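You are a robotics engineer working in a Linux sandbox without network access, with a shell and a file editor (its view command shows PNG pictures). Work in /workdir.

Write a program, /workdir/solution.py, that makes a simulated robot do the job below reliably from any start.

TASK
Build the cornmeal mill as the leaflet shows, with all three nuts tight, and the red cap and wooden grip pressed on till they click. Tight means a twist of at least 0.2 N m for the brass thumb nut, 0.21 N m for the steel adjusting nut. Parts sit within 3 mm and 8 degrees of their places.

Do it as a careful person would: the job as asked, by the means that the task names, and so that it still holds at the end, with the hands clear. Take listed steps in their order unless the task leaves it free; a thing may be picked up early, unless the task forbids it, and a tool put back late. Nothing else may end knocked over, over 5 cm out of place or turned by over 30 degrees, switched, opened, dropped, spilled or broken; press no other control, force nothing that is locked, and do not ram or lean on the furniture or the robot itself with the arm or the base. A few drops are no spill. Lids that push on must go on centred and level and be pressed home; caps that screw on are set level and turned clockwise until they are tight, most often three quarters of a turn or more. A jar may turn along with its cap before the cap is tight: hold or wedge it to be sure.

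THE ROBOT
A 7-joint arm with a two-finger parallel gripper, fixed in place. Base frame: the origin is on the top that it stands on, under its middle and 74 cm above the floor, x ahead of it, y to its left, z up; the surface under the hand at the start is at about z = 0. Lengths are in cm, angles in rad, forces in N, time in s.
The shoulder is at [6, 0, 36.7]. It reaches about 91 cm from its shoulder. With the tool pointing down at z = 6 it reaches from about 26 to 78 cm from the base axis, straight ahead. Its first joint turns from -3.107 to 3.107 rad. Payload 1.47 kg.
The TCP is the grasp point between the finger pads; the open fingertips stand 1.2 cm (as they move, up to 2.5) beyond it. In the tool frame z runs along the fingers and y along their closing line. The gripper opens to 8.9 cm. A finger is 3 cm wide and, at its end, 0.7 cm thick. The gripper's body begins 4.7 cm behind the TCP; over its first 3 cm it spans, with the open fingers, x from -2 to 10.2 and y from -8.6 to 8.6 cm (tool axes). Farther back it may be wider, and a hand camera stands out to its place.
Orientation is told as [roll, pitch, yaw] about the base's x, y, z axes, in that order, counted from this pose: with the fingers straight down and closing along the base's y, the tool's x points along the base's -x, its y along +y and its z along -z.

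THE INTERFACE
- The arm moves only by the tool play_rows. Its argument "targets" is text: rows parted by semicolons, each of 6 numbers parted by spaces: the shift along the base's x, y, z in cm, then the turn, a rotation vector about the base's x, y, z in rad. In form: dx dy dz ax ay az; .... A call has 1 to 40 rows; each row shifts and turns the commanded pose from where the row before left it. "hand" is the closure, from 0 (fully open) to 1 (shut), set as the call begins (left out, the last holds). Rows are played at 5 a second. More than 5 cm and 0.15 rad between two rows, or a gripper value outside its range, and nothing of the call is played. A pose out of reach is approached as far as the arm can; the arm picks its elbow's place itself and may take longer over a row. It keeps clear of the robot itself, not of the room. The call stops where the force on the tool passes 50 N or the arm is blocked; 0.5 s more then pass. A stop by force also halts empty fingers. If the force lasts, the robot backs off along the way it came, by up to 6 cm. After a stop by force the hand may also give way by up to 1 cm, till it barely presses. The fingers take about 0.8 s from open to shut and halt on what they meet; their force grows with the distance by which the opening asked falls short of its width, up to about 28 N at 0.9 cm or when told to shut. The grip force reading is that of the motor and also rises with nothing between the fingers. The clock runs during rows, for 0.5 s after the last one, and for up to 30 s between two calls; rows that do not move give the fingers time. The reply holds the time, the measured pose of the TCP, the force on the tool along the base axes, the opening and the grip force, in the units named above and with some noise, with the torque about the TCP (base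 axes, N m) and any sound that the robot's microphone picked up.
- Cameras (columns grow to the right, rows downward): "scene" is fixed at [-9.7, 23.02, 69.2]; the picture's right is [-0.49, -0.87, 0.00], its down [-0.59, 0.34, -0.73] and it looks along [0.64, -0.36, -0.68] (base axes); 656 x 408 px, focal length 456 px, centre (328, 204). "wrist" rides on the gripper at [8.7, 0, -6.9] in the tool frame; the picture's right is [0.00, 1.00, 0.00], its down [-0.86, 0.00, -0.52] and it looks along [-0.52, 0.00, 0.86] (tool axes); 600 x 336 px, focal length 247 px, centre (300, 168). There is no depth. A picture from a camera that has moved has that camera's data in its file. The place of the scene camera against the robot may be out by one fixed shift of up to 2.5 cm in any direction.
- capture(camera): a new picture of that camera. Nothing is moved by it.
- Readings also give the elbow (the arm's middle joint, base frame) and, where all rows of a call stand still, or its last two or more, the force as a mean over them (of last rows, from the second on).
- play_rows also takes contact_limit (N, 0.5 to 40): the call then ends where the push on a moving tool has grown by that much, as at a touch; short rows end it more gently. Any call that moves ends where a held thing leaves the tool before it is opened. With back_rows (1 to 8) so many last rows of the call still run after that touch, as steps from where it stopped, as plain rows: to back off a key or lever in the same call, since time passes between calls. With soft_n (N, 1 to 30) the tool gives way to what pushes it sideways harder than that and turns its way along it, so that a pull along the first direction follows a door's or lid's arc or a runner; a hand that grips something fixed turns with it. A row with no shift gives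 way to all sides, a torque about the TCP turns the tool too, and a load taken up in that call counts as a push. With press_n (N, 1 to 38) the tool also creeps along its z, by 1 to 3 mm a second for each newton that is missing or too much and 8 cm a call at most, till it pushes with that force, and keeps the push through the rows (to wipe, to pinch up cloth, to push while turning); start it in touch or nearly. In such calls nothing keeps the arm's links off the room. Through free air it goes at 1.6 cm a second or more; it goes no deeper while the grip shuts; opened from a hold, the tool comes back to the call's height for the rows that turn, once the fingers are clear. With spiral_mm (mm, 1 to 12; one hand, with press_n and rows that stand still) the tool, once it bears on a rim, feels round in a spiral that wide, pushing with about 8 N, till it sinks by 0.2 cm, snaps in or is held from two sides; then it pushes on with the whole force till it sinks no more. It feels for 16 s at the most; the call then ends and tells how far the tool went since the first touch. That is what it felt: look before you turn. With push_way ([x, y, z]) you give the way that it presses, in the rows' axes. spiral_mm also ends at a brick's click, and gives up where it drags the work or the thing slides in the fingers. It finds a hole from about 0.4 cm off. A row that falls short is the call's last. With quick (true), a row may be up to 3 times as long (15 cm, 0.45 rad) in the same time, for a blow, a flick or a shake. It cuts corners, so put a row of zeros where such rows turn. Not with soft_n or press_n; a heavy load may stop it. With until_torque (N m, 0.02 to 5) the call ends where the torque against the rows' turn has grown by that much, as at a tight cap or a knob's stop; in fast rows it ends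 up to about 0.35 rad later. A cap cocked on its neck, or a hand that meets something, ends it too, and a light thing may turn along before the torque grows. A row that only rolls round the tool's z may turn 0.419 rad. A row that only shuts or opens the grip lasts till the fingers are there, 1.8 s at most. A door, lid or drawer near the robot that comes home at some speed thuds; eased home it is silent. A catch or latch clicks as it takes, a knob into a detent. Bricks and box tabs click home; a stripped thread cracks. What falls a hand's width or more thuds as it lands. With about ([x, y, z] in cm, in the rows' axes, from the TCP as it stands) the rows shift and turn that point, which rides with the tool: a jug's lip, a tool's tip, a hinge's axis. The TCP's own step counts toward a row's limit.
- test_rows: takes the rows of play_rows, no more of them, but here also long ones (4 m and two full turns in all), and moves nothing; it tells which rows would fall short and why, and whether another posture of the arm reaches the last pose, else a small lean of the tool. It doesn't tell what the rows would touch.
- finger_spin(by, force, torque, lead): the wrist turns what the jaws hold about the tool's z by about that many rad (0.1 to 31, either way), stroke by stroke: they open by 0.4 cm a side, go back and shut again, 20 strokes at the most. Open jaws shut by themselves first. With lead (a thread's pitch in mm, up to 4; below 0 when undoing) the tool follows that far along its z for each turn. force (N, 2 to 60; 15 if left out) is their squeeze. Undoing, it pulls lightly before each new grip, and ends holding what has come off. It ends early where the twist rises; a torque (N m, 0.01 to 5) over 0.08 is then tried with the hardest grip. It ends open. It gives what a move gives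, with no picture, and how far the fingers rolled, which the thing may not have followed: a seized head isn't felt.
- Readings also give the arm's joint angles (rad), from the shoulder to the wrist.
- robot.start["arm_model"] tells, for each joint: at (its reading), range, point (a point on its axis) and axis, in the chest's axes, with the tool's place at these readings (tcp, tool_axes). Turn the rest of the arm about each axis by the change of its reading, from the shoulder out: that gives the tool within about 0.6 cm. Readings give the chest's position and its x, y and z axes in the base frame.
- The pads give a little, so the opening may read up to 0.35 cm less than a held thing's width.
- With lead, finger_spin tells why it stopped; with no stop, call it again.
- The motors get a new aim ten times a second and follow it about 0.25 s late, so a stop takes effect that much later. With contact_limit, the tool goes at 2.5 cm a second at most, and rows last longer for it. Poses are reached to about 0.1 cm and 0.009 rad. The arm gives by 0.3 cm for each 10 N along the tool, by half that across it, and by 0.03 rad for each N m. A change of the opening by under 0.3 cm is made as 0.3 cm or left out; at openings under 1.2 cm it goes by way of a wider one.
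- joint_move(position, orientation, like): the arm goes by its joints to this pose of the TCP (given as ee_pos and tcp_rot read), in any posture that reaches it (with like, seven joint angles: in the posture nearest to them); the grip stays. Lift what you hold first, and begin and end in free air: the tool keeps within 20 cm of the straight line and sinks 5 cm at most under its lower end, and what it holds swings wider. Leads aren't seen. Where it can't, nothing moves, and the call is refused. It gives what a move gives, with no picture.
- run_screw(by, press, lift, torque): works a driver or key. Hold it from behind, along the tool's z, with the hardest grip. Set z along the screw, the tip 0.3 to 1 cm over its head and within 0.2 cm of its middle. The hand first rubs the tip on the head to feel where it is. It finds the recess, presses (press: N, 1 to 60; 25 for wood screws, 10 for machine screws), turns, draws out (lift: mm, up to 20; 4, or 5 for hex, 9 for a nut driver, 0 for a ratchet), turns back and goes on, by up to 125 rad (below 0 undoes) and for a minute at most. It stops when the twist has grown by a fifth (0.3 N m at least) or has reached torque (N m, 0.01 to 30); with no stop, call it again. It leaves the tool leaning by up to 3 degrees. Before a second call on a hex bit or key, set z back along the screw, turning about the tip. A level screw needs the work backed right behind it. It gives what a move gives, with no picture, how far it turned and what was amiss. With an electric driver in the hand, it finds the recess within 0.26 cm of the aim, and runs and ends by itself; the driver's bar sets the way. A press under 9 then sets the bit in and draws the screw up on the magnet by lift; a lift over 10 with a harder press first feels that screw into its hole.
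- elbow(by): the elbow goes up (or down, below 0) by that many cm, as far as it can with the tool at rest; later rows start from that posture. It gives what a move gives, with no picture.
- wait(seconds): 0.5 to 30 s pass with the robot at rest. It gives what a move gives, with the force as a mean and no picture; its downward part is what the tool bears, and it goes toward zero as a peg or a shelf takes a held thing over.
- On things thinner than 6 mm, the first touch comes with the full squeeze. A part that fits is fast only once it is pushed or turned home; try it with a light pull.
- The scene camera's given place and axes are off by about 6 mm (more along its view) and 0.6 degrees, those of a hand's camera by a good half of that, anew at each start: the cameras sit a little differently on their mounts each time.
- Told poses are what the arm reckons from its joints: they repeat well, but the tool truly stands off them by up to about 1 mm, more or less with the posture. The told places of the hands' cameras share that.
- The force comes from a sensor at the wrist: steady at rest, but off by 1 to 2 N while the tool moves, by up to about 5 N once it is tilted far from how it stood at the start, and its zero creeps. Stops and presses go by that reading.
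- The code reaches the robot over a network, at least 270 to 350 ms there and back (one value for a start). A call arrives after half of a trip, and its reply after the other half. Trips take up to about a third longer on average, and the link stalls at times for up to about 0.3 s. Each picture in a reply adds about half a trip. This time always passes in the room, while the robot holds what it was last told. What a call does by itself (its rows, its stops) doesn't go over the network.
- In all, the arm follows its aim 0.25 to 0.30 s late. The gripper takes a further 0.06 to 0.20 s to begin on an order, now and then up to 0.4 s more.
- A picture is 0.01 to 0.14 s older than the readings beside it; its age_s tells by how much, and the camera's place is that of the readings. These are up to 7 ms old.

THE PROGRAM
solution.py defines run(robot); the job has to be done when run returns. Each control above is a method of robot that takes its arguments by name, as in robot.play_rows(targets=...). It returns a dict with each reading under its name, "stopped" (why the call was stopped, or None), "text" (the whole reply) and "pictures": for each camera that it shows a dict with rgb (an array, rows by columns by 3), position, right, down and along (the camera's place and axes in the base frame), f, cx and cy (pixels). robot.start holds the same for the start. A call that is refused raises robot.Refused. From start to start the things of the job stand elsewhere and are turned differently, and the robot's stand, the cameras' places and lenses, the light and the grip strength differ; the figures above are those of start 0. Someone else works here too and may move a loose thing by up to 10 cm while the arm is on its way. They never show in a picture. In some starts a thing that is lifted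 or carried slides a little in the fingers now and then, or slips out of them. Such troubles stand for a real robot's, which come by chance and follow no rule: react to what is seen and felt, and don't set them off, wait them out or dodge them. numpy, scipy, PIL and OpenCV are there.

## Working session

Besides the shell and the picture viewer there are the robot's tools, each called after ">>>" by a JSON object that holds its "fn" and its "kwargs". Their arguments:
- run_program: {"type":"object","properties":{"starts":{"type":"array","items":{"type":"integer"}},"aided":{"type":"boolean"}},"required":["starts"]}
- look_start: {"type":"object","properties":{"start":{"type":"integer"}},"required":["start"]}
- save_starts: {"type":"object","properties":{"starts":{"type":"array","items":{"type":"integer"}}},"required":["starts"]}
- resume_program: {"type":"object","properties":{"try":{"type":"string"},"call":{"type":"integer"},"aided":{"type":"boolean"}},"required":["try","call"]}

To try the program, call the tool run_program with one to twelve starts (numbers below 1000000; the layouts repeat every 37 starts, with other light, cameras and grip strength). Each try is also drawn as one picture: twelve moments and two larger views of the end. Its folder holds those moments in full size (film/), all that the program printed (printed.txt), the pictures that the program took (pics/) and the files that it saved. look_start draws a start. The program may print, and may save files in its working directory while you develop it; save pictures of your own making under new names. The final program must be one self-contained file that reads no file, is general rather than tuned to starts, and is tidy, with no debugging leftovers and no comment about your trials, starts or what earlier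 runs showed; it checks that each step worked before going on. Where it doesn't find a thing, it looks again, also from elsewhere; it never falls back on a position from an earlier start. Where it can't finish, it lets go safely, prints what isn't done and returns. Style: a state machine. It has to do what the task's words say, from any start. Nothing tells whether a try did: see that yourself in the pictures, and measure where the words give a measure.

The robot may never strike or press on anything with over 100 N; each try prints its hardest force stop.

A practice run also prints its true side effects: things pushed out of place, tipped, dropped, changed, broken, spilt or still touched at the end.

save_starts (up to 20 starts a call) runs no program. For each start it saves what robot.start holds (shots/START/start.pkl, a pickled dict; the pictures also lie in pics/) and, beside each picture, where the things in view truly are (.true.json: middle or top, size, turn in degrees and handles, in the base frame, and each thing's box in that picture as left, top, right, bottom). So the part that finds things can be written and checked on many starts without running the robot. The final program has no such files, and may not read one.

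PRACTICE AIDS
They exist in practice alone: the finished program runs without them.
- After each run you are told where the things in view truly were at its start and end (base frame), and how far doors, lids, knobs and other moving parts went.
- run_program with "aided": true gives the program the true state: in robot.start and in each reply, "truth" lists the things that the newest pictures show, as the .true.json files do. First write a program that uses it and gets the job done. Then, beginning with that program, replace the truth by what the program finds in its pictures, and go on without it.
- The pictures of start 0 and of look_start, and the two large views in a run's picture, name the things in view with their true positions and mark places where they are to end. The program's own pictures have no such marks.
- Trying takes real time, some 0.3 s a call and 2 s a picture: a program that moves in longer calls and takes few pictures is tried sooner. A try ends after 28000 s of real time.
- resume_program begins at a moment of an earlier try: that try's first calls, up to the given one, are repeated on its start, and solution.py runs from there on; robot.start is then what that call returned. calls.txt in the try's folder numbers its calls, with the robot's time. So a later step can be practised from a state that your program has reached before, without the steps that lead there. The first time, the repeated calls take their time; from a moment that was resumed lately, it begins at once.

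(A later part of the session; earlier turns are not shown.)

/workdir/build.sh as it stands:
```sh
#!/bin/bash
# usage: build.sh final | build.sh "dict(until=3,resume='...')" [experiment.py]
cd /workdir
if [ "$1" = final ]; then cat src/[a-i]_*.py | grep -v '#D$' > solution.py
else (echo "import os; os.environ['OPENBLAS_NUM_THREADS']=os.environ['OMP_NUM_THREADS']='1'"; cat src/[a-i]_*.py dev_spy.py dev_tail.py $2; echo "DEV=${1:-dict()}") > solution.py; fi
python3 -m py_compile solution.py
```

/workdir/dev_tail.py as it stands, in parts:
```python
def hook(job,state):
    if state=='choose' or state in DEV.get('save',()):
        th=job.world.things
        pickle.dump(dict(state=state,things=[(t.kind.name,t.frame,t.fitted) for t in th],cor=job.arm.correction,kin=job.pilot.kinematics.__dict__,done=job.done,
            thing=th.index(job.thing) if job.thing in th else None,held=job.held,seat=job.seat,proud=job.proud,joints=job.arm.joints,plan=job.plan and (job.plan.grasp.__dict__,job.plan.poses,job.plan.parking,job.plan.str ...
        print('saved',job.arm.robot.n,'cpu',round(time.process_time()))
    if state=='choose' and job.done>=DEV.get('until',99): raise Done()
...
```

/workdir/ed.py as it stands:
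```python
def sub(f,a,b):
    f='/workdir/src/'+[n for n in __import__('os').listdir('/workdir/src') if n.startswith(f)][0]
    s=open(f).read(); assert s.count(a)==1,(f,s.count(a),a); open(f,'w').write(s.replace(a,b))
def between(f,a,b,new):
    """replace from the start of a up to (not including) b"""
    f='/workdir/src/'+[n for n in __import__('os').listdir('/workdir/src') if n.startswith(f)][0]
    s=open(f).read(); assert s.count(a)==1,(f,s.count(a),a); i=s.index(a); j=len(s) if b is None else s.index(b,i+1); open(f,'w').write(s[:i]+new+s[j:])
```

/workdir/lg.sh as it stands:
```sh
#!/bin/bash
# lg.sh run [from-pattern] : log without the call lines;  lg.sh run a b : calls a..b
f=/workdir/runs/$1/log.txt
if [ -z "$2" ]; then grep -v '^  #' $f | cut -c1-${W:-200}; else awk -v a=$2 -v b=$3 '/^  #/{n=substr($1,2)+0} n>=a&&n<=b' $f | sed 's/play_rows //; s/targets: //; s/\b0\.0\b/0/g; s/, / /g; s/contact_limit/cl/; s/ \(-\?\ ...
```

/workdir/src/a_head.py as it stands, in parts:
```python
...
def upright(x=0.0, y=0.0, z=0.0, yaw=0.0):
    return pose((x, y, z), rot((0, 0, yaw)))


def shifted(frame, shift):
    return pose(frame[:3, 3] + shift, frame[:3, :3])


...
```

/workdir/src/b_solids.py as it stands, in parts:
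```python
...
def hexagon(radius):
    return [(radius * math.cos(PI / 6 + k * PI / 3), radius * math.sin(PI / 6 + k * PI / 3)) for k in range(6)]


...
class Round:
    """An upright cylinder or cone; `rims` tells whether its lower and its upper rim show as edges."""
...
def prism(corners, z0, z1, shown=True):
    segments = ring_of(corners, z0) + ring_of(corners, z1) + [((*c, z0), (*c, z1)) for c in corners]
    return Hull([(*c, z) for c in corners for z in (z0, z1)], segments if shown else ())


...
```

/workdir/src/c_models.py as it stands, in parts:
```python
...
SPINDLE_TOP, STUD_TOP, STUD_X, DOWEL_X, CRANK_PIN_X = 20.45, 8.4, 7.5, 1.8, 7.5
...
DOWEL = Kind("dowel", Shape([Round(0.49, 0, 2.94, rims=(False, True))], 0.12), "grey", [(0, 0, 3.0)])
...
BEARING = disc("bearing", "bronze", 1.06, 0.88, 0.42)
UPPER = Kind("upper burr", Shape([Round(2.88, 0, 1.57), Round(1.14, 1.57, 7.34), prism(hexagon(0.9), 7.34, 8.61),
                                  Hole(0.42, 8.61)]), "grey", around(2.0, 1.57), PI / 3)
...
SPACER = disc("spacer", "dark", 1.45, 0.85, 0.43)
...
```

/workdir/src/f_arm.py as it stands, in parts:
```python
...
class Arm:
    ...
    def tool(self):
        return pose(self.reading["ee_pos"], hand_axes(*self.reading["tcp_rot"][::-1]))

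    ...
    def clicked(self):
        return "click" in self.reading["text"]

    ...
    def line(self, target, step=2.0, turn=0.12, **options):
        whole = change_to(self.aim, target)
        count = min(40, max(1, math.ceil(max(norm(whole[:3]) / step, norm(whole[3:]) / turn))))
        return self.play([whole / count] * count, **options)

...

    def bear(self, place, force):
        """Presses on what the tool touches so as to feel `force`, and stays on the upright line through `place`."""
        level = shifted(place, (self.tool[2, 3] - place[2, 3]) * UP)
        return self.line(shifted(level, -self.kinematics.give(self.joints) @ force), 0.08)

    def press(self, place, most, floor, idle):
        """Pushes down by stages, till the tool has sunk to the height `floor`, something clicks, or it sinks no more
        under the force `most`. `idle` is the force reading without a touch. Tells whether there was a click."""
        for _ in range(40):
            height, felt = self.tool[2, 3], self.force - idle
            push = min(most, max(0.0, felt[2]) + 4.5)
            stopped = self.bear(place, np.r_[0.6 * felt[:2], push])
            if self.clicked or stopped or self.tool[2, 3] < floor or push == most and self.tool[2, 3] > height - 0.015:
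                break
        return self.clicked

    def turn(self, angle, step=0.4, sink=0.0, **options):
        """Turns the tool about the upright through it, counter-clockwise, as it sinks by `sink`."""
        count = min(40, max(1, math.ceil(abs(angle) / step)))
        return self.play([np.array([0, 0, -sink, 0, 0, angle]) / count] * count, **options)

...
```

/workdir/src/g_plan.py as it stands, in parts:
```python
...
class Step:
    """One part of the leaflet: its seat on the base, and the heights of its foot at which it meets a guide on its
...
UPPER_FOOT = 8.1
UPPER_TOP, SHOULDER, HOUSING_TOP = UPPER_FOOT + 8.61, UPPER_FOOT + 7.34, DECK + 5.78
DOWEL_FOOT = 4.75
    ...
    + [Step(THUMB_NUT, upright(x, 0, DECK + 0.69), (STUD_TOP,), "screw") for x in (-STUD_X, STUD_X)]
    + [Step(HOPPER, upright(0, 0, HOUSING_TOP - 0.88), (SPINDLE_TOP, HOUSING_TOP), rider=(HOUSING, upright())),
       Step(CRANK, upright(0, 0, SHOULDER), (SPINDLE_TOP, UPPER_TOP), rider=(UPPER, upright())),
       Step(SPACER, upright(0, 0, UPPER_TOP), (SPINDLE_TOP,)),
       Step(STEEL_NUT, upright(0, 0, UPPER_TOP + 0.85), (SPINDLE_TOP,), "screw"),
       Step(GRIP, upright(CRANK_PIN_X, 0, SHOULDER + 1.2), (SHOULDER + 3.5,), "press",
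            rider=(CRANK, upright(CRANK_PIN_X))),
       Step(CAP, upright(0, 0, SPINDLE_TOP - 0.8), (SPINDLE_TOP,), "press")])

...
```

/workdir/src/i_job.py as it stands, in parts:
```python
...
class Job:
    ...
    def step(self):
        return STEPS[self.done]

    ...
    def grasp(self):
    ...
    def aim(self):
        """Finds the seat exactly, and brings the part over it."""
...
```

```bash
cd /workdir && cat src/i_job.py dev_spy.py dev_tail.py vt.py pf.py u2.py
```

```text
# ---------------------------------------------------------------- the job

class Job:
    """A state machine: each state is a method that does its part and names the next state."""

    def __init__(self, robot):
        self.arm, self.world = Arm(robot), World()
        self.pilot = Pilot(self.arm, self.arm.kinematics, self.world)
        self.planner, self.scout = Planner(self.pilot), Scout(self.pilot)
        self.done, self.setbacks, self.last_seen = 0, 0, None
        self.thing = self.plan = self.held = self.view = self.seat = self.idle = self.proud = None

    def run(self, state="survey"):
        while state != "stop":
            try:
                print('==', state, self.step.kind.name if self.done < len(STEPS) else '')  #D
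                hook(self, state)  #D
                state = getattr(self, state)()
            except Setback as setback:
                print(f"{state}: {setback}")
                raise  #D

    @property
    def step(self):
        return STEPS[self.done]

    @property
    def base(self):
        return self.world.first(BASE)

    @property
    def load(self):
        return self.thing.kind.shape, self.held

    def carried(self):
        """The held thing's pose."""
        return self.arm.tool @ self.held

    def expect_held(self):
        if abs(self.arm.opening - self.plan.grasp.width + 0.1) > min(0.45, 0.3 + self.plan.grasp.width / 10):
            raise Setback(f"the {self.thing.kind.name} is not in the fingers")

    def survey(self):
        self.scout.survey()
        return "choose"

    def choose(self):
        """Plans how to take the next part to its seat, or else to a handier place."""
        if self.done == len(STEPS):
            return "stop"
        loose = [thing for thing in self.world.all(self.step.kind) if not thing.fitted]
        if not loose:
            return "seek"
        for planning in (lambda thing: self.planner.to_seat(thing, thing.frame, self.step),
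                         lambda thing: self.planner.parking(thing, self.step)):
            for self.thing in loose:
                self.plan = planning(self.thing)
                if self.plan:
                    return "approach"
        raise Setback(f"the {self.step.kind.name} can't be reached")

    def seek(self):
        if not self.scout.seek(self.step.kind, self.last_seen):
            raise Setback(f"the {self.step.kind.name} is not in sight")
        return "choose"

    def approach(self):
        """Hovers over the part and sees that it is still there."""
        thing, grasp = self.thing, self.plan.grasp
        self.last_seen = thing.position
        self.arm.grip(grasp.loose)
        self.pilot.travel(thing.frame @ shifted(grasp.frame, 6 * grasp.way))
        self.view = self.arm.look()
        return "grasp" if self.scout.confirm(thing, self.view) else "choose"

    def grasp(self):
        arm, thing, grasp = self.arm, self.thing, self.plan.grasp
        above = thing.frame @ shifted(grasp.frame, min(2.5, thing.kind.height + 0.6) * grasp.way)
        if arm.line(above, 1.0, contact_limit=6) or arm.line(thing.frame @ grasp.frame, 0.3, contact_limit=5):
            raise Setback(f"the fingers met something on their way to the {thing.kind.name}")
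        arm.grip(0)
        if arm.opening < 0.1:
            arm.grip(grasp.loose)
            return "approach"
        self.expect_held()
        view = arm.look()
        self.held = measure_hold(thing, grasp, self.view, view, self.world.screens(thing))
        print('held', (inv(grasp.frame) - self.held)[:3, 3], rotvec(self.held[:3, :3] @ grasp.frame[:3, :3]))  #D
        arm.shift((3.0 if thing.kind is DOWEL else 2.5) * UP, 0.5)
        self.expect_held()
        return "park" if self.plan.parking else "slide" if thing.kind is BOX else "aim"

    def carry(self, frame):
        self.pilot.travel(frame @ inv(self.held), self.load, (self.thing,))
        self.expect_held()

    def park(self):
        """Sets the part down at a handier place."""
        spot = self.plan.poses[-1]
        self.carry(shifted(spot, 2.5 * UP))
        self.lower(spot, spot[2, 3] - 0.3, ())
        self.let_go()
        return "choose"

    def let_go(self):
        """Opens the fingers without first easing the push, and draws them off the part."""
        arm, thing, grasp = self.arm, self.thing, self.plan.grasp
        frame, tool = self.carried(), arm.tool
        thing.frame = upright(*frame[:3, 3], yaw_of(frame))
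        arm.grip(grasp.loose)
        self.held = None
        arm.line(shifted(tool, frame[:3, :3] @ grasp.way * 2.5), 0.7)

    def sight(self, frame, aside):
        """Carries the part to over `frame`, or up to `aside` beside it so as to leave the seat in view, and looks.
        Returns the base's pose as it appears from there."""
        thing, tool = self.thing, frame @ inv(self.held)
        back = np.cross(tool[:3, 1], UP)
        back *= np.sign(back @ (tool[:3, 3] - apply(tool, CAMERA_MOUNT[:3, 3]))) / norm(back)
        obstacles, spot = self.pilot.obstacles((thing,)), frame
        for distance in np.arange(aside, 0, -1.0)[::-1]:
            joints = self.pilot.kinematics.solve(shifted(tool, distance * back))
            if joints is None or self.pilot.room_at(joints, round(self.arm.opening, 1), self.load, obstacles) < 0.8:
                break
            spot = shifted(frame, distance * back)
        self.carry(spot)
        self.view = view = self.arm.look()
        self.held = track_hold(thing.kind, self.held, view)
        thing.frame = view.tool @ self.held
        seen, agreed, _ = locate(BASE, self.base.frame, [view], self.world.screens(self.base), 0.1, 0.005, 0.05, 0.002)
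        print('base', round(agreed, 2), seen[:3, 3] - self.base.position, rotvec(seen[:3, :3] @ self.base.frame[:3, :3].T))  #D
        if agreed < 0.35:
            raise Setback("the mill base is not where it was")
        return seen

    def aim(self):
        """Finds the seat exactly, and brings the part over it."""
        step, arm = self.step, self.arm
        over, last = self.plan.poses
        seen = self.sight(shifted(over, 1.0 * UP), min(step.kind.shape.high[1], 3.5) + 1.5)
        gate = step.gates[0] if step.kind is LOWER else step.gates[-1]
        point, yaw = apply(seen, (*step.seat[:2, 3], gate)), yaw_of(last) + yaw_of(seen) - yaw_of(self.base.frame)
        if step.rider:
            rider = self.world.first(step.rider[0])
            guess = seen @ inv(self.base.frame) @ rider.frame
            frame, agreed, _ = locate(rider.kind, guess, [self.view], self.world.screens(rider), 0.15, 0.15)
            print('rider', round(agreed, 2), frame[:3, 3] - guess[:3, 3], wrap(yaw_of(frame) - yaw_of(guess)))  #D
            point = apply(frame @ step.rider[1], (0, 0, gate - rider.position[2]))
            if step.kind is CRANK:
                yaw += wrap(yaw_of(frame) - yaw, UPPER.period)
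        self.seat = upright(*point[:2], point[2] - gate + step.seat[2, 3], yaw)
        arm.line(shifted(self.seat, (over[2, 3] - step.seat[2, 3] + 1.0) * UP) @ inv(self.held), 1.0)
        return "insert"

    def lower(self, seat, bottom, gates):
        """Lowers the held part along the upright line through `seat`, to the height `bottom` or to a touch. It goes
        slowly through each gate. Tells whether it touched."""
        arm = self.arm

        def tool_at(height):
            return shifted(seat, (height - seat[2, 3]) * UP) @ inv(self.held)

        for gate in [gate for gate in gates if bottom < gate < self.carried()[2, 3] + 0.05] + [bottom + 0.3]:
            if self.carried()[2, 3] > gate + 0.45 and arm.line(tool_at(gate + 0.3), 0.45, contact_limit=5):
                return True
            if arm.line(tool_at(max(bottom, gate - 0.5)), 0.08, contact_limit=3.5):
                return True
        return False

    def insert(self):
        step, seat, arm = self.step, self.seat, self.arm
        gates = [gate + seat[2, 3] - step.seat[2, 3] for gate in step.gates]
        goal, self.idle = seat[2, 3] + step.short, arm.force
        for _ in range(4):
            touched = self.lower(seat, goal - (0.0 if step.short else 0.3), gates)
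            self.expect_held()
            if touched and step.finish == "press":
                arm.press(arm.aim, 14, (shifted(seat, step.short * UP) @ inv(self.held))[2, 3] + 0.2, self.idle)
            height = self.carried()[2, 3]
            print('lowered', touched, round(height - seat[2, 3], 2), self.carried()[:2, 3] - seat[:2, 3], arm.force)  #D
            if step.finish == "screw":
                self.proud = height - seat[2, 3]
                return "screw"
            if height < (gates[-1] - 0.2 if step.finish == "press" else goal + 0.3):
                return "release"
            arm.play([np.zeros(6)] * 2, press_n=6, spiral_mm=3, push_way=[0, 0, -1])
            now = self.carried()
            print('spiral', now[:3, 3] - seat[:3, 3])  #D
            if now[2, 3] < height - 0.15:
                seat = upright(*now[:2, 3], seat[2, 3], yaw_of(now))
            if now[2, 3] < goal + 0.3:
                return "release"
        raise Setback(f"the {step.kind.name} does not go on")

    def slide(self):
        """Puts the scoop box into the slot as far as the hand can take it."""
        arm = self.arm
        self.sight(shifted(self.plan.poses[0], 9.0 * UP), 0.0)
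        first, *others = [frame @ inv(self.held) for frame in self.plan.poses]
        stopped = arm.line(shifted(first, 2 * UP), 1.0, contact_limit=5) or arm.line(first, 0.4, contact_limit=5)
        for tool in others:
            stopped = stopped or arm.line(tool, 0.3, contact_limit=5)
        if stopped and norm(arm.tool[:3, 3] - others[-1][:3, 3]) > 0.5:
            raise Setback("the scoop box does not go into the slot")
        return "release"

    def release(self):
        self.let_go()
        return self.step.finish

    def push(self):
        """Pushes the scoop box home with shut fingers."""
        arm, base = self.arm, self.base.frame
        start, end = (inv(base) @ self.thing.frame)[1, 3] - KNOB_END - 0.7, self.step.seat[1, 3] - KNOB_END
        others, options = self.pilot.obstacles((self.thing,)), []
        for turn in range(4):
            axes = hand_axes(turn * PI / 2)
            half = PAD_HALF if turn % 2 else 0.7
            tools = [base @ pose((0, y - half, 2.0 + fingertip(0)), axes) for y in (start, end + 0.03)]
            options.append((sum(self.planner.strain(tool, (0.0,), others, 3.0) for tool in tools), turn, tools))
        cost, _, (first, last) = min(options)
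        if cost == math.inf:
            raise Setback("there is no room to push the scoop box")
        arm.grip(0)
        self.pilot.travel(shifted(first, 2.5 * UP))
        arm.line(first, 0.5, contact_limit=5)
        way = base[:3, 1]
        if not arm.line(shifted(last, -0.5 * way), 0.3, contact_limit=8):
            arm.line(last, 0.06, contact_limit=8)
        print('pushed', apply(inv(last), arm.tool[:3, 3]))  #D
        arm.shift(-0.8 * way, 0.4)
        arm.shift(3 * UP)
        return "check"

    def regrip(self, start):
        """Opens the fingers, turns them back to the pose `start` and shuts them. Returns the twist read while open."""
        arm = self.arm
        arm.grip(self.plan.grasp.loose)
        arm.turn(yaw_of(start) - yaw_of(arm.aim) + 2 * PI * (yaw_of(start) < yaw_of(arm.aim) - 0.2))
        arm.line(start)
        idle = arm.twist
        arm.grip(0)
        self.expect_held()
        return idle

    def screw(self):
        """Runs the nut down, stroke by stroke, till it turns stiffly."""
        arm, stroke = self.arm, self.plan.stroke
        start = self.seat @ inv(self.held)
        while self.proud > -0.4:
            pace = 0.4 if self.proud > 0.2 else 0.12
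            if arm.turn(-stroke, pace, LEAD * stroke, until_torque=0.14):
                return "tighten"
            self.proud -= LEAD * stroke
            self.regrip(shifted(start, self.proud * UP))
        raise Setback(f"the {self.step.kind.name} does not take the thread")

    def tighten(self):
        """Turns the nut in small steps till the twist is well over what counts as tight."""
        arm, twists = self.arm, [0.0]
        for _ in range(3):
            idle = self.regrip(shifted(self.seat, self.proud * UP) @ inv(self.held))
            for _ in range(int(min(1.3, self.plan.stroke) / 0.04)):
                arm.turn(-0.04)
                twists = sorted(twists + [arm.twist - idle])
                if twists[-2] > 0.29:
                    break
            print('twists', np.round(twists[-5:], 2), self.proud)  #D
            if twists[-2] > 0.29 or twists[-2] < 0.12:
                break
        if twists[-2] < 0.12:
            self.proud -= LEAD
            self.regrip(shifted(self.seat, self.proud * UP) @ inv(self.held))
            return "screw"
        self.let_go()
        if twists[-2] < 0.22:
            raise Setback(f"the {self.step.kind.name} is not tight")
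        return "check"

    def press(self):
        """Presses the part home with shut fingers."""
        arm, thing, kind = self.arm, self.thing, self.step.kind
        tool = self.planner.presser(thing, self.seat[:3, 3] + kind.height * UP)
        if tool is None:
            raise Setback(f"there is no room to press the {kind.name}")
        proud = thing.position[2] - self.seat[2, 3]
        self.pilot.travel(shifted(tool, (proud + 2.0) * UP))
        arm.grip(0)
        idle = arm.force
        if not arm.line(shifted(tool, (proud + 0.4) * UP), 0.4, contact_limit=4):
            arm.line(shifted(tool, -0.4 * UP), 0.06, contact_limit=4)
        clicked = arm.press(tool, 42, tool[2, 3] - 0.4, idle)
        print('pressed', clicked, arm.tool[:3, 3] - tool[:3, 3])  #D
        arm.line(shifted(tool, (arm.tool[2, 3] - tool[2, 3]) * UP), 0.3)
        arm.shift(2 * UP)
        return "check"

    def check(self):
        """Sees that the part sits where it belongs."""
        step, thing, arm = self.step, self.thing, self.arm
        guess = self.base.frame @ step.seat
        thing.frame = upright(*guess[:3, 3], yaw_of(thing.frame))
        clear = max(SPINDLE_TOP + 3.0 + 2.5 - arm.tool[2, 3], 0)
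        arm.shift(min(clear, 6) * UP)
        view = arm.look()
        frame, agreed, share = locate(thing.kind, thing.frame, [view], self.world.screens(thing), 0.3, 0.1, 0.3)
        print('check', round(agreed, 2), round(share, 2), (inv(guess) @ frame)[:3, 3], wrap(yaw_of(frame) - yaw_of(guess), thing.kind.period or 1))  #D
        thing.fitted = True
        self.done += 1
        return "choose"


def run(robot):
    Job(robot).run()
import builtins,pickle,traceback,os,time
np.set_printoptions(suppress=True,precision=3,linewidth=200)
cv2.setNumThreads(1)
LOG=open('log.txt','w')
def print(*a): builtins.print(*a,file=LOG,flush=True)
class Spy:
    def __init__(s,r):
        s.r=r; s.start=r.start; s.Refused=r.Refused; s.n=0; s.pics=[]; s.truth={}; s.now=[]; s.known=set(); s.opening=r.start.get('opening'); s.note(r.start)
    def note(s,x):
        for t in x.get('truth') or []: s.truth[(t['name'],tuple(t['centre']))]=t
        if x.get('truth'): s.now=x['truth']
    def moved(s):
        out=[]
        for t in s.now:
            k=(t['name'],tuple(t['centre']),t['yaw'],t['tilt'])
            if k not in s.known and s.n>1: out.append(f"{t['name'].split()[-1]}{t['centre']} y{t['yaw']:.0f} t{t['tilt']} z{t['foot_top_z'][0]}")
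            s.known.add(k)
        return '|| '+'; '.join(out) if out else ''
    def __getattr__(s,name):
        def call(**k):
            s.n+=1
            try: x=getattr(s.r,name)(**k)
            except s.r.Refused as e: print(f'  #{s.n}',name,k,'REFUSED',e); raise
            s.note(x)
            if name=='capture': s.pics.append((x['pictures']['wrist'],s.opening)); print(f'  #{s.n} capture'); return x
            s.opening=x['opening']
            if 'targets' in k:
                rows=np.array([r.split() for r in k['targets'].split(';')],float); k=dict(k,targets=(len(rows),rows.sum(0).round(3).tolist()))
            if name=='joint_move': k={'like':np.round(k['like'],2).tolist()}
            extra=[l for l in x['text'].split('\n') if not l.startswith(('time_s','ee_pos','tcp_rot','wrist_force','moment','opening','finger_force','joint angles','elbow','chest','truth','joints allow','mean force','stopped'))]
            print(f'  #{s.n} t{x["time_s"]}',name,str(k).replace("'",''),'->',x['ee_pos'],x['tcp_rot'],'F',x['wrist_force'],'M',x['moment'],'o',x['opening'],x['finger_force'],x['joint angles'] if name=='joint_move' else '',(x['stopped'] or '').replace('the force on the tool changed by as much as was asked; the commanded pose now lies on the row\'s line as far along as the tool got','touch'),' '.join(extra).replace('the force on the tool changed by as much as was asked; the commanded pose now lies on the row\'s line as far along as the tool got','touch')[:400],s.moved())
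            return x
        return call


def hook(job,state):
    if state=='choose' or state in DEV.get('save',()):
        th=job.world.things
        pickle.dump(dict(state=state,things=[(t.kind.name,t.frame,t.fitted) for t in th],cor=job.arm.correction,kin=job.pilot.kinematics.__dict__,done=job.done,
            thing=th.index(job.thing) if job.thing in th else None,held=job.held,seat=job.seat,proud=job.proud,joints=job.arm.joints,plan=job.plan and (job.plan.grasp.__dict__,job.plan.poses,job.plan.parking,job.plan.stroke),aim=job.arm.aim),open(f'st_{job.arm.robot.n}.pkl','wb'))
        print('saved',job.arm.robot.n,'cpu',round(time.process_time()))
    if state=='choose' and job.done>=DEV.get('until',99): raise Done()
class Done(Exception): pass
def run(robot):
    robot=Spy(robot); state='survey'
    if DEV.get('resume'):
        S=pickle.load(open(DEV['resume'],'rb')); robot.n=int(DEV['resume'].split('st_')[-1][:-4])
        global Kinematics
        K=Kinematics.__new__(Kinematics); K.__dict__=S['kin']; Kinematics=lambda s:K
        job=Job(robot); job.arm.rest()
        kinds={k.name:k for k in globals().values() if isinstance(k,Kind)}
        for n,F,f in S['things']:
            job.world.things.append(Thing(kinds[n],F)); job.world.things[-1].fitted=f
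        job.arm.correction=S["cor"]; job.arm.aim=job.arm.tool if DEV.get("fresh") else S.get("aim",job.arm.aim); job.done=S['done']; state=S['state']; job.held=S['held']; job.seat=S["seat"]; job.proud=S.get("proud")
        if S['thing'] is not None: job.thing=job.world.things[S['thing']]
        if S['plan']:
            g=Grasp.__new__(Grasp); g.__dict__=S['plan'][0]; job.plan=Plan(g,*S['plan'][1:])
    else: job=Job(robot)
    try:
        if 'experiment' in globals(): experiment(job)
        else: job.run(state)
    except Done: pass
    except Exception:
        print(traceback.format_exc(limit=-3)); DEV["save"]=("end",); hook(job,"end")
    print('cpu',round(time.process_time()))
    pickle.dump(dict(pics=robot.pics,truth=list(robot.truth.values()),now=robot.now,world=[(t.kind.name,t.frame) for t in job.world.things],cor=job.arm.correction,start={k:v for k,v in robot.start.items() if k!='pictures'}),open('survey.pkl','wb'))
import pickle,glob,time,sys
exec(''.join(open(f).read() for f in sorted(glob.glob('src/[a-g]_*.py'))))
from mont import mont
np.set_printoptions(suppress=True,precision=3,linewidth=150)
def load(s):
    sh,T=pickle.load(open(f'runs/009_start{s}/shots.pkl','rb'))
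    return [(t,View(p,o,np.eye(4))) for t,p,o in sh],T
def tframe(t):
    a=np.radians(t['yaw']); F=upright(t['centre'][0],t['centre'][1],t['foot_top_z'][0],a)
    off={'cornmeal mill base':(0,1.75),'meal scoop box':(0,1.15),'green crank':(-3.4,0)}.get(t['name'],(0,0))
    return F@upright(*off)
def draw(view,items,sc=1,box=None):
    im=view.image[:,:,::-1].clip(0,255).astype(np.uint8)
    x0,y0,x1,y1=box or (0,0,600,336)
    im=cv2.resize(im[y0:y1,x0:x1],None,fx=sc,fy=sc,interpolation=cv2.INTER_CUBIC)
    for shape,F in items:
        s=Sighting(view,shape,lambda u:inv(view.camera)@F,bare=not shape.solids); uv,_=s.select(0)
        for p in (uv-[x0,y0])*sc-.5: cv2.circle(im,tuple((p*16).astype(int)),13,(255,0,255),-1,cv2.LINE_AA,4)
    return im
def gridpts(g,z=0):
    x,y=np.meshgrid(np.arange(0,95,g),np.arange(-60,62,g)); P=np.c_[x.ravel(),y.ravel(),np.full(x.size,z)]
    return P[np.hypot(P[:,0]-6,P[:,1])<92]
NAMES={'cornmeal mill base':BASE,'meal scoop box':BOX,'steel dowel':DOWEL,'lower grinding burr':LOWER,'bronze bearing':BEARING,'upper grinding burr':UPPER,'green burr housing':HOUSING,'cream hopper':HOPPER,'green crank':CRANK,'black spacer':SPACER,'brass thumb nut':THUMB_NUT,'steel adjusting nut':STEEL_NUT,'red spindle cap':CAP,'wooden crank grip':GRIP,'mill leaflet':LEAFLET,'speckled enamel tray':GREY_TRAY,'pale yellow enamel tray':YELLOW_TRAY}
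def err(kind,F,T):
    c=[tframe(t) for t in T if NAMES.get(t['name']) is kind]
    if kind is LEAFLET: c=[f@upright(0,-9.65) for f in c]
    if kind is RACK:
        d=[tframe(t)[:3,3] for t in T if 'dowel' in t['name']]; c=[upright(*(d[0]+d[1])/2,math.atan2(*(d[1]-d[0])[1::-1]))]
    if not c: return 99,0
    G=min(c,key=lambda G:norm(G[:2,3]-F[:2,3]))
    return round(norm(G[:2,3]-F[:2,3]),2), round(math.degrees(wrap(yaw_of(F)-yaw_of(G),kind.period))) if kind.period else 0
KINDS={k.name:k for k in list(NAMES.values())+[RACK]}
def loadw(d):
    D=pickle.load(open(f'runs/{d}/survey.pkl','rb')); W=World(); W.things=[Thing(KINDS[n],F) for n,F in D['world']]
    return W,D
def loadv(D): return [View(p,o,D['cor']) for p,o in D['pics']]
def loads(path):
    S=pickle.load(open('runs/'+path+'.pkl','rb')); W=World()
    for n,F,f in S['things']: W.things.append(Thing(KINDS[n],F)); W.things[-1].fitted=f
    K=Kinematics.__new__(Kinematics); K.__dict__=S['kin']
    return S,W,K,Planner(Pilot(None,K,W))
# joint fit of shape parameters and per-run unknowns
exec(open('vt.py').read())
def raw(shape,eye,step):
    f=[e for p in shape.pieces for e in p.edges(eye,step)]
    return np.vstack([e[0] for e in f]),np.vstack([e[1] for e in f])
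def pfit(P,sp,groups,radii=(3,2,1.5,1.5,1.5),verbose=True):
    """P dict params; sp dict of prior sd; groups: list of dict(u=array, sd=array, items=[(view, make(P)->Shape, place(u)->pose in camera, screens, bare)])"""
    names=[n for n in P if sp.get(n,0.3)>0]; P0=dict(P); P=dict(P); n=len(names)
    offs=np.cumsum([n]+[len(g['u']) for g in groups]); N=offs[-1]
    for radius in radii:
        cache={}
        def shp(make,k):
            if (make,k) not in cache: cache[make,k]=make(P if k is None else {**P,k:P[k]+1e-4})
            return cache[make,k]
        E,J,Wt=[],[],[]
        for gi,g in enumerate(groups):
            for view,make,place,screens,bare in g['items']:
                T=place(g['u']); eye=inv(T)[:3,3]; s=shp(make,None); step=max(s.step,1.5*apply(T,s.middle)[2]/view.focal)
                pts,tan=raw(s,eye,step); c=apply(T,pts); uv=view.pixels(c); al=view.pixels(apply(T,pts+.01*tan))-uv
                m=view.inside(uv)&(c[:,2]>2)&~s.hides(pts,eye)
                if not bare and m.any(): m[m]=~view.screened(apply(view.camera@T,pts[m]),screens)
                if m.sum()<6: continue
                uv,al=uv[m],al[m]; al/=np.linalg.norm(al,axis=1)[:,None]+1e-12; nr=np.c_[al[:,1],-al[:,0]]
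                off,cl=view.nearest_edges(uv,nr,radius); j=np.zeros((len(uv),N))
                for i,k in enumerate(names):
                    q=raw(shp(make,k),eye,step)[0]
                    if len(q)==len(pts): j[:,i]=np.sum((view.pixels(apply(T,q[m]))-uv)*nr,1)*1e4
                for i,d in enumerate(np.eye(len(g['u']))):
                    j[:,offs[gi]+i]=np.sum((view.pixels(apply(place(g['u']+1e-4*d),pts[m]))-uv)*nr,1)*1e4
                E.append(-off); J.append(j); Wt.append(cl**2)
        E,J,Wt=np.concatenate(E),np.vstack(J),np.concatenate(Wt)
        sd=np.r_[[sp.get(k,0.3) for k in names],np.concatenate([g['sd'] for g in groups])]; x=np.r_[[P[k]-P0[k] for k in names],np.concatenate([g['u'] for g in groups])]
        pr=2/sd**2; ch=np.zeros(N)
        for _ in range(8):
            r=Wt/(1+((E+J@ch)/max(.5,radius/4))**2); H=J.T@(J*r[:,None])+np.diag(pr); ch=-np.linalg.solve(H,J.T@(r*E)+pr*x)
        for i,k in enumerate(names): P[k]+=ch[i]
        for gi,g in enumerate(groups): g['u']=g['u']+ch[offs[gi]:offs[gi+1]]
    C=np.sqrt(np.diag(np.linalg.inv(H)))
    if verbose: print(' '.join(f'{k}={P[k]:.3f}({C[i]:.3f})' for i,k in enumerate(names)),'| rms',np.sqrt(np.sum(r*E**2)/r.sum()).round(3),'n',len(E))
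    return P
exec(open('pf.py').read())
def mk(p):
    g=p
    return Shape([block(-g['ax'],g['ax'],g['ay'],g['ab'],g['a0'],g['a1']), block(-g['hx'],g['hx'],-g['hy'],g['hy'],g['st'],g['deck']),
     block(-g['wx'],-g['sx'],-g['wy'],g['wy'],g['a1'],g['st']), block(g['sx'],g['wx'],-g['wy'],g['wy'],g['a1'],g['st']),
     block(-3.5,3.5,2.2,6.48,g['a1'],g['st'],shown=False), Round(g['sr'],g['deck'],g['tip'],rims=(False,True))]
    +[Hole(g['hr'],g['deck'],(x,0)) for x in (-g['dx'],g['dx'])]+[Round(g['tr'],g['deck'],8.36,at=(x,0),rims=(False,False)) for x in (-g['tx'],g['tx'])],0.4)
P=dict(ax=9.48,ay=-10,ab=6.48,a0=.55,a1=1.2,hx=9.48,hy=6.48,st=4.45,deck=6.15,wx=9.48,wy=6.48,sx=3.47,sr=.39,tip=20.4,hr=.49,dx=1.8,tr=.245,tx=7.5,f0=0,f1=.68,f2=.11,f3=.14,f4=1.42)
import functools
@functools.lru_cache(None)
def fm(o):
    def f(p):
        FD[:]=[p['f%d'%k] for k in range(5)]; return finger_edges(o)
    return f
groups=[]
for r in ['010_start%d'%k for k in (0,2,13,15,16,18)]:
    W,D=loadw(r); V=loadv(D); B=W.first(BASE); items=[]
    cor=lambda u,c=D['cor']:c@pose(u[6:9],rot(u[9:12]))
    for i,v in enumerate(V):
        items.append((v,mk,lambda u,v=v,B=B,cor=cor:inv(v.told@cor(u))@nudged(B.frame,u),W.screens(B),False))
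        if 4<=i<10: items.append((v,fm(v.exact_opening),lambda u,cor=cor:inv(CAMERA_MOUNT@cor(u)),(),True))
    groups.append(dict(u=np.zeros(12),sd=np.array((1,1,.03,3e-4,3e-4,.05,.4,.4,.6,.01,.01,.01)),items=items,r=r,B=B,D=D))
P=pfit(P,{},groups)
for g in groups: print(g['r'],g['u'],err(BASE,nudged(g['B'].frame,g['u']),g['D']['truth']),(g['D']['cor']@pose(g['u'][6:9]))[:3,3])
```

```bash
cd /workdir && ls runs | tail -20; ./lg.sh 030_start2 | head -80; ls shots | head -30; cat shots/2/pics/*scene*.true.json 2>/dev/null | head -c 3000
```

```text
011_start2
012_start2
013_start2
014_start2
015_start2
016_start2
017_start2
018_start2
019_start2
020_start2
021_start2
022_start2
023_start2
024_start2
025_start2
026_start2
027_start2
028_start2
029_start2
030_start2
== choose hopper
saved 582 cpu 1
== approach hopper
confirm hopper 0.73 [-0.058  0.083  0.   ] -9.046097204645775e-13
== grasp hopper
measure [-0.03  -0.013  0.018 -0.   ] (0.6638564707014797, 0.7873563218390804)
held [-0.027  0.015  0.002] [ 0.002 -0.001 -0.   ]
== aim hopper
track [-0.086  0.015 -0.015 -0.003  0.016 -0.   ] (0.7330547784748247, 0.7528735632183908) (0.6610090377846857, 0.7873563218390804)
base 0.77 [0.005 0.023 0.028] [-0.001  0.    -0.   ]
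rider 0.75 [-0.03   0.029  0.   ] -0.0009730028604586494
== insert hopper
saved 599 cpu 3
lowered True -0.08 [-0.025 -0.003] [0.7 0.  0.7]
== release hopper
== check hopper
check 0.88 0.9 [-0.014  0.04  -0.068] 0.2120870077373498
== choose crank
saved 609 cpu 3
== approach crank
confirm crank 0.77 [-0.099  0.132  0.   ] -0.00020857829347997736
== grasp crank
measure [-0.007 -0.002  0.037  0.004] (0.699555303680973, 0.7003891050583657)
held [-0.032 -0.    -0.001] [-0.     0.001  0.001]
== aim crank
track [ 0.025 -0.002 -0.092 -0.001 -0.008  0.002] (0.5662600519763418, 0.6848249027237354) (0.554748494343304, 0.6926070038910506)
base 0.82 [-0.002  0.024  0.011] [-0.    -0.001 -0.   ]
rider 0.44 [-0.028 -0.017  0.   ] 0.03675069430078892
== insert crank
saved 627 cpu 4
lowered True 0.12 [0.042 0.07 ] [-0.3 -0.2  0.9]
== release crank
== check crank
check 0.67 0.91 [0.171 0.081 0.005] 0.0013957658240997262
== choose spacer
saved 638 cpu 4
== approach spacer
confirm spacer 0.8 [-0.018  0.074  0.   ] -4.2810199829546036e-13
== grasp spacer
measure [-0.004  0.     0.036  0.   ] (0.6167236789423923, 0.8368794326241135)
held [-0.007  0.003 -0.057] [ 0.    -0.005 -0.003]
== aim spacer
track [ 0.04  -0.001 -0.127  0.     0.025 -0.   ] (0.7391934709664114, 0.8156028368794326) (0.6663648617590316, 0.851063829787234)
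base 0.73 [0.009 0.049 0.033] [-0.001 -0.001  0.003]
== insert spacer
saved 656 cpu 7
lowered True 0.07 [0.058 0.023] [-0.1 -0.8  1.1]
== release spacer
== check spacer
check 0.75 0.88 [ 0.104 -0.061  0.307] -0.04248415008644546
== choose adjusting nut
saved 665 cpu 7
== approach adjusting nut
confirm adjusting nut 0.81 [-0.019 -0.004  0.   ] -1.9539925233402755e-13
== grasp adjusting nut
measure [-0.002  0.006  0.024 -0.   ] (0.6715623054678869, 0.7891156462585034)
held [ 0.093  0.009 -0.057] [0.003 0.002 0.003]
== aim adjusting nut
track [ 0.129  0.003 -0.161 -0.     0.014 -0.   ] (0.7363211560238727, 0.7619047619047619) (0.7088050869345625, 0.7891156462585034)
base 0.76 [0.012 0.062 0.019] [-0.001 -0.     0.001]
== insert adjusting nut
saved 683 cpu 8
lowered True 0.87 [-0.04  -0.061] [ 0.2 -0.1  0.3]
== screw adjusting nut
saved 686 cpu 8
== tighten adjusting nut
twists [0.24 0.24 0.26 0.31 0.34] 0.31876875271147087
== check adjusting nut
check 0.78 0.87 [0.043 0.057 0.139] 0.04148242553568693
== choose wooden grip
saved 760 cpu 8
== approach wooden grip
confirm wooden grip 0.74 [-0.067  0.009  0.   ] -2.944311461305915e-13
== grasp wooden grip
measure [-0.006 -0.004  0.018 -0.   ] (0.521352416571265, 0.8571428571428571)
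held [-0.031  0.005 -0.061] [ 0.001 -0.003 -0.003]
== aim wooden grip
track [ 0.188  0.002 -0.221  0.    -0.039  0.   ] (0.6087981406078351, 0.8432835820895522) (0.5425845443092273, 0.8571428571428571)
base 0.77 [-0.032  0.038  0.03 ] [ 0.001 -0.001  0.001]
rider 0.75 [-0.055 -0.106  0.   ] -0.07358609220166024
0
1
11
12
13
14
15
16
17
18
19
2
4
5
6
7
8
9
{"time_s": 0.0, "things": [{"name": "cornmeal mill base", "centre": [48.4, 28.0, 10.3], "size": [19.0, 16.5, 20.5], "yaw": 101.0, "tilt": 0, "foot_top_z": [0.0, 20.5], "box": [201, 142, 328, 258]}, {"name": "meal scoop box", "centre": [30.8, 21.6, 1.8], "size": [6.6, 10.8, 2.8], "yaw": 0.0, "tilt": 0, "foot_top_z": [0.4, 3.2], "box": [176, 235, 228, 293]}, {"name": "steel dowel", "centre": [16.0, 40.5, 2.2], "size": [1.0, 1.0, 3.0], "yaw": 0.0, "tilt": 0, "foot_top_z": [0.7, 3.7], "box": [88, 223, 98, 232]}, {"name": "steel dowel", "centre": [21.0, 40.5, 2.2], "size": [1.0, 1.0, 3.0], "yaw": 0.0, "tilt": 0, "foot_top_z": [0.7, 3.7], "box": [112, 210, 121, 219]}, {"name": "lower grinding burr", "centre": [16.5, 32.5, 1.3], "size": [5.7, 5.7, 1.8], "yaw": 0.0, "tilt": 0, "foot_top_z": [0.4, 2.2], "box": [98, 245, 131, 276]}, {"name": "bronze bearing", "centre": [24.0, 32.5, 0.9], "size": [2.2, 2.2, 0.9], "yaw": 0.0, "tilt": 0, "foot_top_z": [0.4, 1.3], "box": [144, 236, 156, 248]}, {"name": "upper grinding burr", "centre": [31.2, 38.0, 4.7], "size": [5.8, 5.8, 8.6], "yaw": 0.0, "tilt": 0, "foot_top_z": [0.4, 9.1], "box": [154, 182, 185, 216]}, {"name": "green burr housing", "centre": [74.5, 39.0, 3.3], "size": [17.6, 7.5, 5.8], "yaw": 0.0, "tilt": 0, "foot_top_z": [0.4, 6.2], "box": [308, 76, 381, 124]}, {"name": "cream hopper", "centre": [82.2, 28.5, 2.5], "size": [9.4, 9.4, 4.2], "yaw": 0.0, "tilt": 0, "foot_top_z": [0.4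, 4.6], "box": [381, 91, 426, 129]}, {"name": "green crank", "centre": [73.2, 2.2, 1.8], "size": [10.2, 3.6, 3.6], "yaw": 152.0, "tilt": 0, "foot_top_z": [0.0, 3.6], "box": [414, 227, 467, 245]}, {"name": "black spacer", "centre": [16.0, 18.0, 0.9], "size": [3.0, 3.0, 0.9], "yaw": 0.0, "tilt": 0, "foot_top_z": [0.4, 1.3], "box": [136, 318, 154, 335]}, {"name": "brass thumb nut", "centre": [16.0, 25.0, 1.3], "size": [2.6, 2.6, 1.8], "yaw": 0.0, "tilt": 0, "foot_top_z": [0.4, 2.2], "box": [120, 287, 135, 301]}, {"name": "brass thumb nut", "centre": [23.0, 25.0, 1.3], "size": [2.6, 2.6, 1.8], "yaw": 0.0, "tilt": 0, "foot_top_z": [0.4, 2.2], "box": [154, 267, 168, 282]}, {"name": "steel adjusting nut", "centre": [23.0, 18.0, 1.1], "size": [3.2, 3.2, 1.4], "yaw": 0.0, "tilt": 0, "foot_top_z": [0.4, 1.8], "box": [169, 297, 187, 315]}, {"name": "red spindle cap", "centre": [68.0, 21.5, 1.3], "size": [1.8, 1.8, 1.7], "yaw": 0.0, "tilt": 0, "foot_top_z": [0.4, 2.1], "box": [361, 170, 370, 180]}, {"name": "wooden crank grip", "centre": [69.0, 29.0, 2.8], "size": [3.0, 3.0, 4.8], "yaw": 0.0, "tilt": 0, "foot_top_z": [0.4, 5.2], "box": [342, 132, 357, 152]}]}
```

View /workdir/start0/pics/000_scene.png

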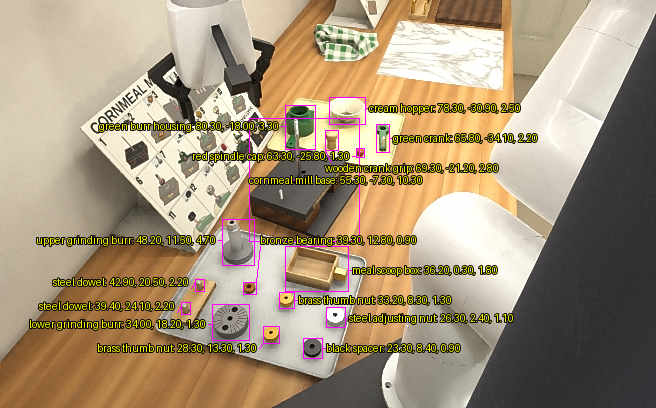

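```bash
cd /workdir && cat > e1.py <<'EOF'
exec(open('ed.py').read())
sub('f','''return "click" in self.reading["text"]''','''return "snap" in str(self.reading.get("heard"))''')
between('f','    def bear(self','    def turn(self','''    def press(self, place, most, floor, idle):
        """Pushes down along the upright line through `place`, by stages, till the tool has sunk to the height
        `floor`, something clicks, or it sinks no more under the force `most`. `idle` is the force reading without a
        touch. Tells whether there was a click."""
        for _ in range(40):
            height, felt, give = self.tool[2, 3], self.force - idle, self.kinematics.give(self.joints)
            more = min(4.0, most - felt[2])
            target = shifted(place, -give @ np.r_[0.6 * felt[:2], max(0.0, felt[2]) + more])
            target[2, 3] = self.aim[2, 3] - more * give[2, 2]
            stopped = self.line(target, 0.08)
            if self.clicked or stopped or self.tool[2, 3] < floor or more < 2 and self.tool[2, 3] > height - 0.015:
                break
        return self.clicked

''')
sub('g','UPPER_FOOT + 8.61, UPPER_FOOT + 7.34','UPPER_FOOT + 8.62, UPPER_FOOT + 7.45')
sub('g','upright(0, 0, HOUSING_TOP - 0.88)','upright(0, 0, 11.0)')
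sub('g','Step(SPACER, upright(0, 0, UPPER_TOP)','Step(SPACER, upright(0, 0, UPPER_TOP + 0.08)')
sub('g','upright(0, 0, UPPER_TOP + 0.85)','upright(0, 0, UPPER_TOP + 0.98)')
sub('g','upright(0, 0, SPINDLE_TOP - 0.8)','upright(0, 0, 19.5)')
sub('c','Round(1.14, 1.57, 7.34), prism(hexagon(0.9), 7.34, 8.61)','Round(1.14, 1.57, 7.4), prism(hexagon(0.9), 7.4, 8.61)')
sub('i','if touched and step.finish == "press":','if touched and step.kind is DOWEL:')
sub('i','if height < (gates[-1] - 0.2 if step.finish == "press" else goal + 0.3):','if height < (gates[-1] - 0.25 if step.finish == "press" else goal + 0.3):')
sub('i','''            if now[2, 3] < goal + 0.3:
                return "release"''','''            if now[2, 3] < goal + 0.3 or self.arm.clicked:
                return "release"''')
EOF
python3 e1.py && grep -n "heard" runs/030_start2/log.txt | cut -c1-400 | head; python3 - <<'EOF'
import re
s=open('/workdir/dev_spy.py').read()
s=s.replace("s.pics.append((x['pictures']['wrist'],s.opening));","s.pics.append((x['pictures']['wrist'],s.opening)); j=s.job; s.tags.append(dict(n=s.n,state=s.state,done=j.done,frame=j.thing and j.thing.frame,held=j.held,grasp=j.plan and j.plan.grasp.__dict__,truth=s.now,things=[(t.kind.name,t.frame,t.fitted) for t in j.world.things]));")
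s=s.replace("s.pics=[];","s.pics=[]; s.tags=[]; s.state='';")
open('/workdir/dev_spy.py','w').write(s)
s=open('/workdir/dev_tail.py').read()
s=s.replace("def hook(job,state):\n","def hook(job,state):\n    job.arm.robot.job=job; job.arm.robot.state=state\n")
s=s.replace("dict(pics=robot.pics,","dict(pics=robot.pics,tags=robot.tags,")
s=s.replace("    try:\n        if 'experiment'","    robot.job=job\n    try:\n        if 'experiment'")
open('/workdir/dev_tail.py','w').write(s)
EOF
grep -n "snap" runs/030_start2/log.txt | cut -c1-500; ./build.sh "dict(save=('insert','screw','press','aim'))"; df -h /workdir | tail -1; du -sh runs
```

```text
303:  #798 t1469.1 play_rows {targets: (3, [-0.04, -0.063, -0.215, 0.0, 0.0, 0.0])} -> [45.38, 35.0, 23.9] [-0.016, 0.002, 2.288] F [0.2, -0.6, 12.6] M [0.02, -0.02, 0.0] o 0.0 22.8   heard: snap || grip[45.6, 35.3, 19.1] y10 t1 z16.6
405:  #881 t1588.5 play_rows {targets: (2, [-0.036, -0.032, -0.09, 0.0, 0.0, 0.0])} -> [46.62, 27.62, 23.6] [-0.028, -0.003, 2.028] F [-1.2, 1.9, 24.5] M [0.03, 0.03, -0.01] o 0.0 22.1   heard: snap || cap[46.6, 27.7, 20.4] y41 t0 z19.5
303:  #798 t1469.1 play_rows {targets: (3, [-0.04, -0.063, -0.215, 0.0, 0.0, 0.0])} -> [45.38, 35.0, 23.9] [-0.016, 0.002, 2.288] F [0.2, -0.6, 12.6] M [0.02, -0.02, 0.0] o 0.0 22.8   heard: snap || grip[45.6, 35.3, 19.1] y10 t1 z16.6
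405:  #881 t1588.5 play_rows {targets: (2, [-0.036, -0.032, -0.09, 0.0, 0.0, 0.0])} -> [46.62, 27.62, 23.6] [-0.028, -0.003, 2.028] F [-1.2, 1.9, 24.5] M [0.03, 0.03, -0.01] o 0.0 22.1   heard: snap || cap[46.6, 27.7, 20.4] y41 t0 z19.5
/dev/vda        252G  1.9G   80G   3% /
471M	runs
```

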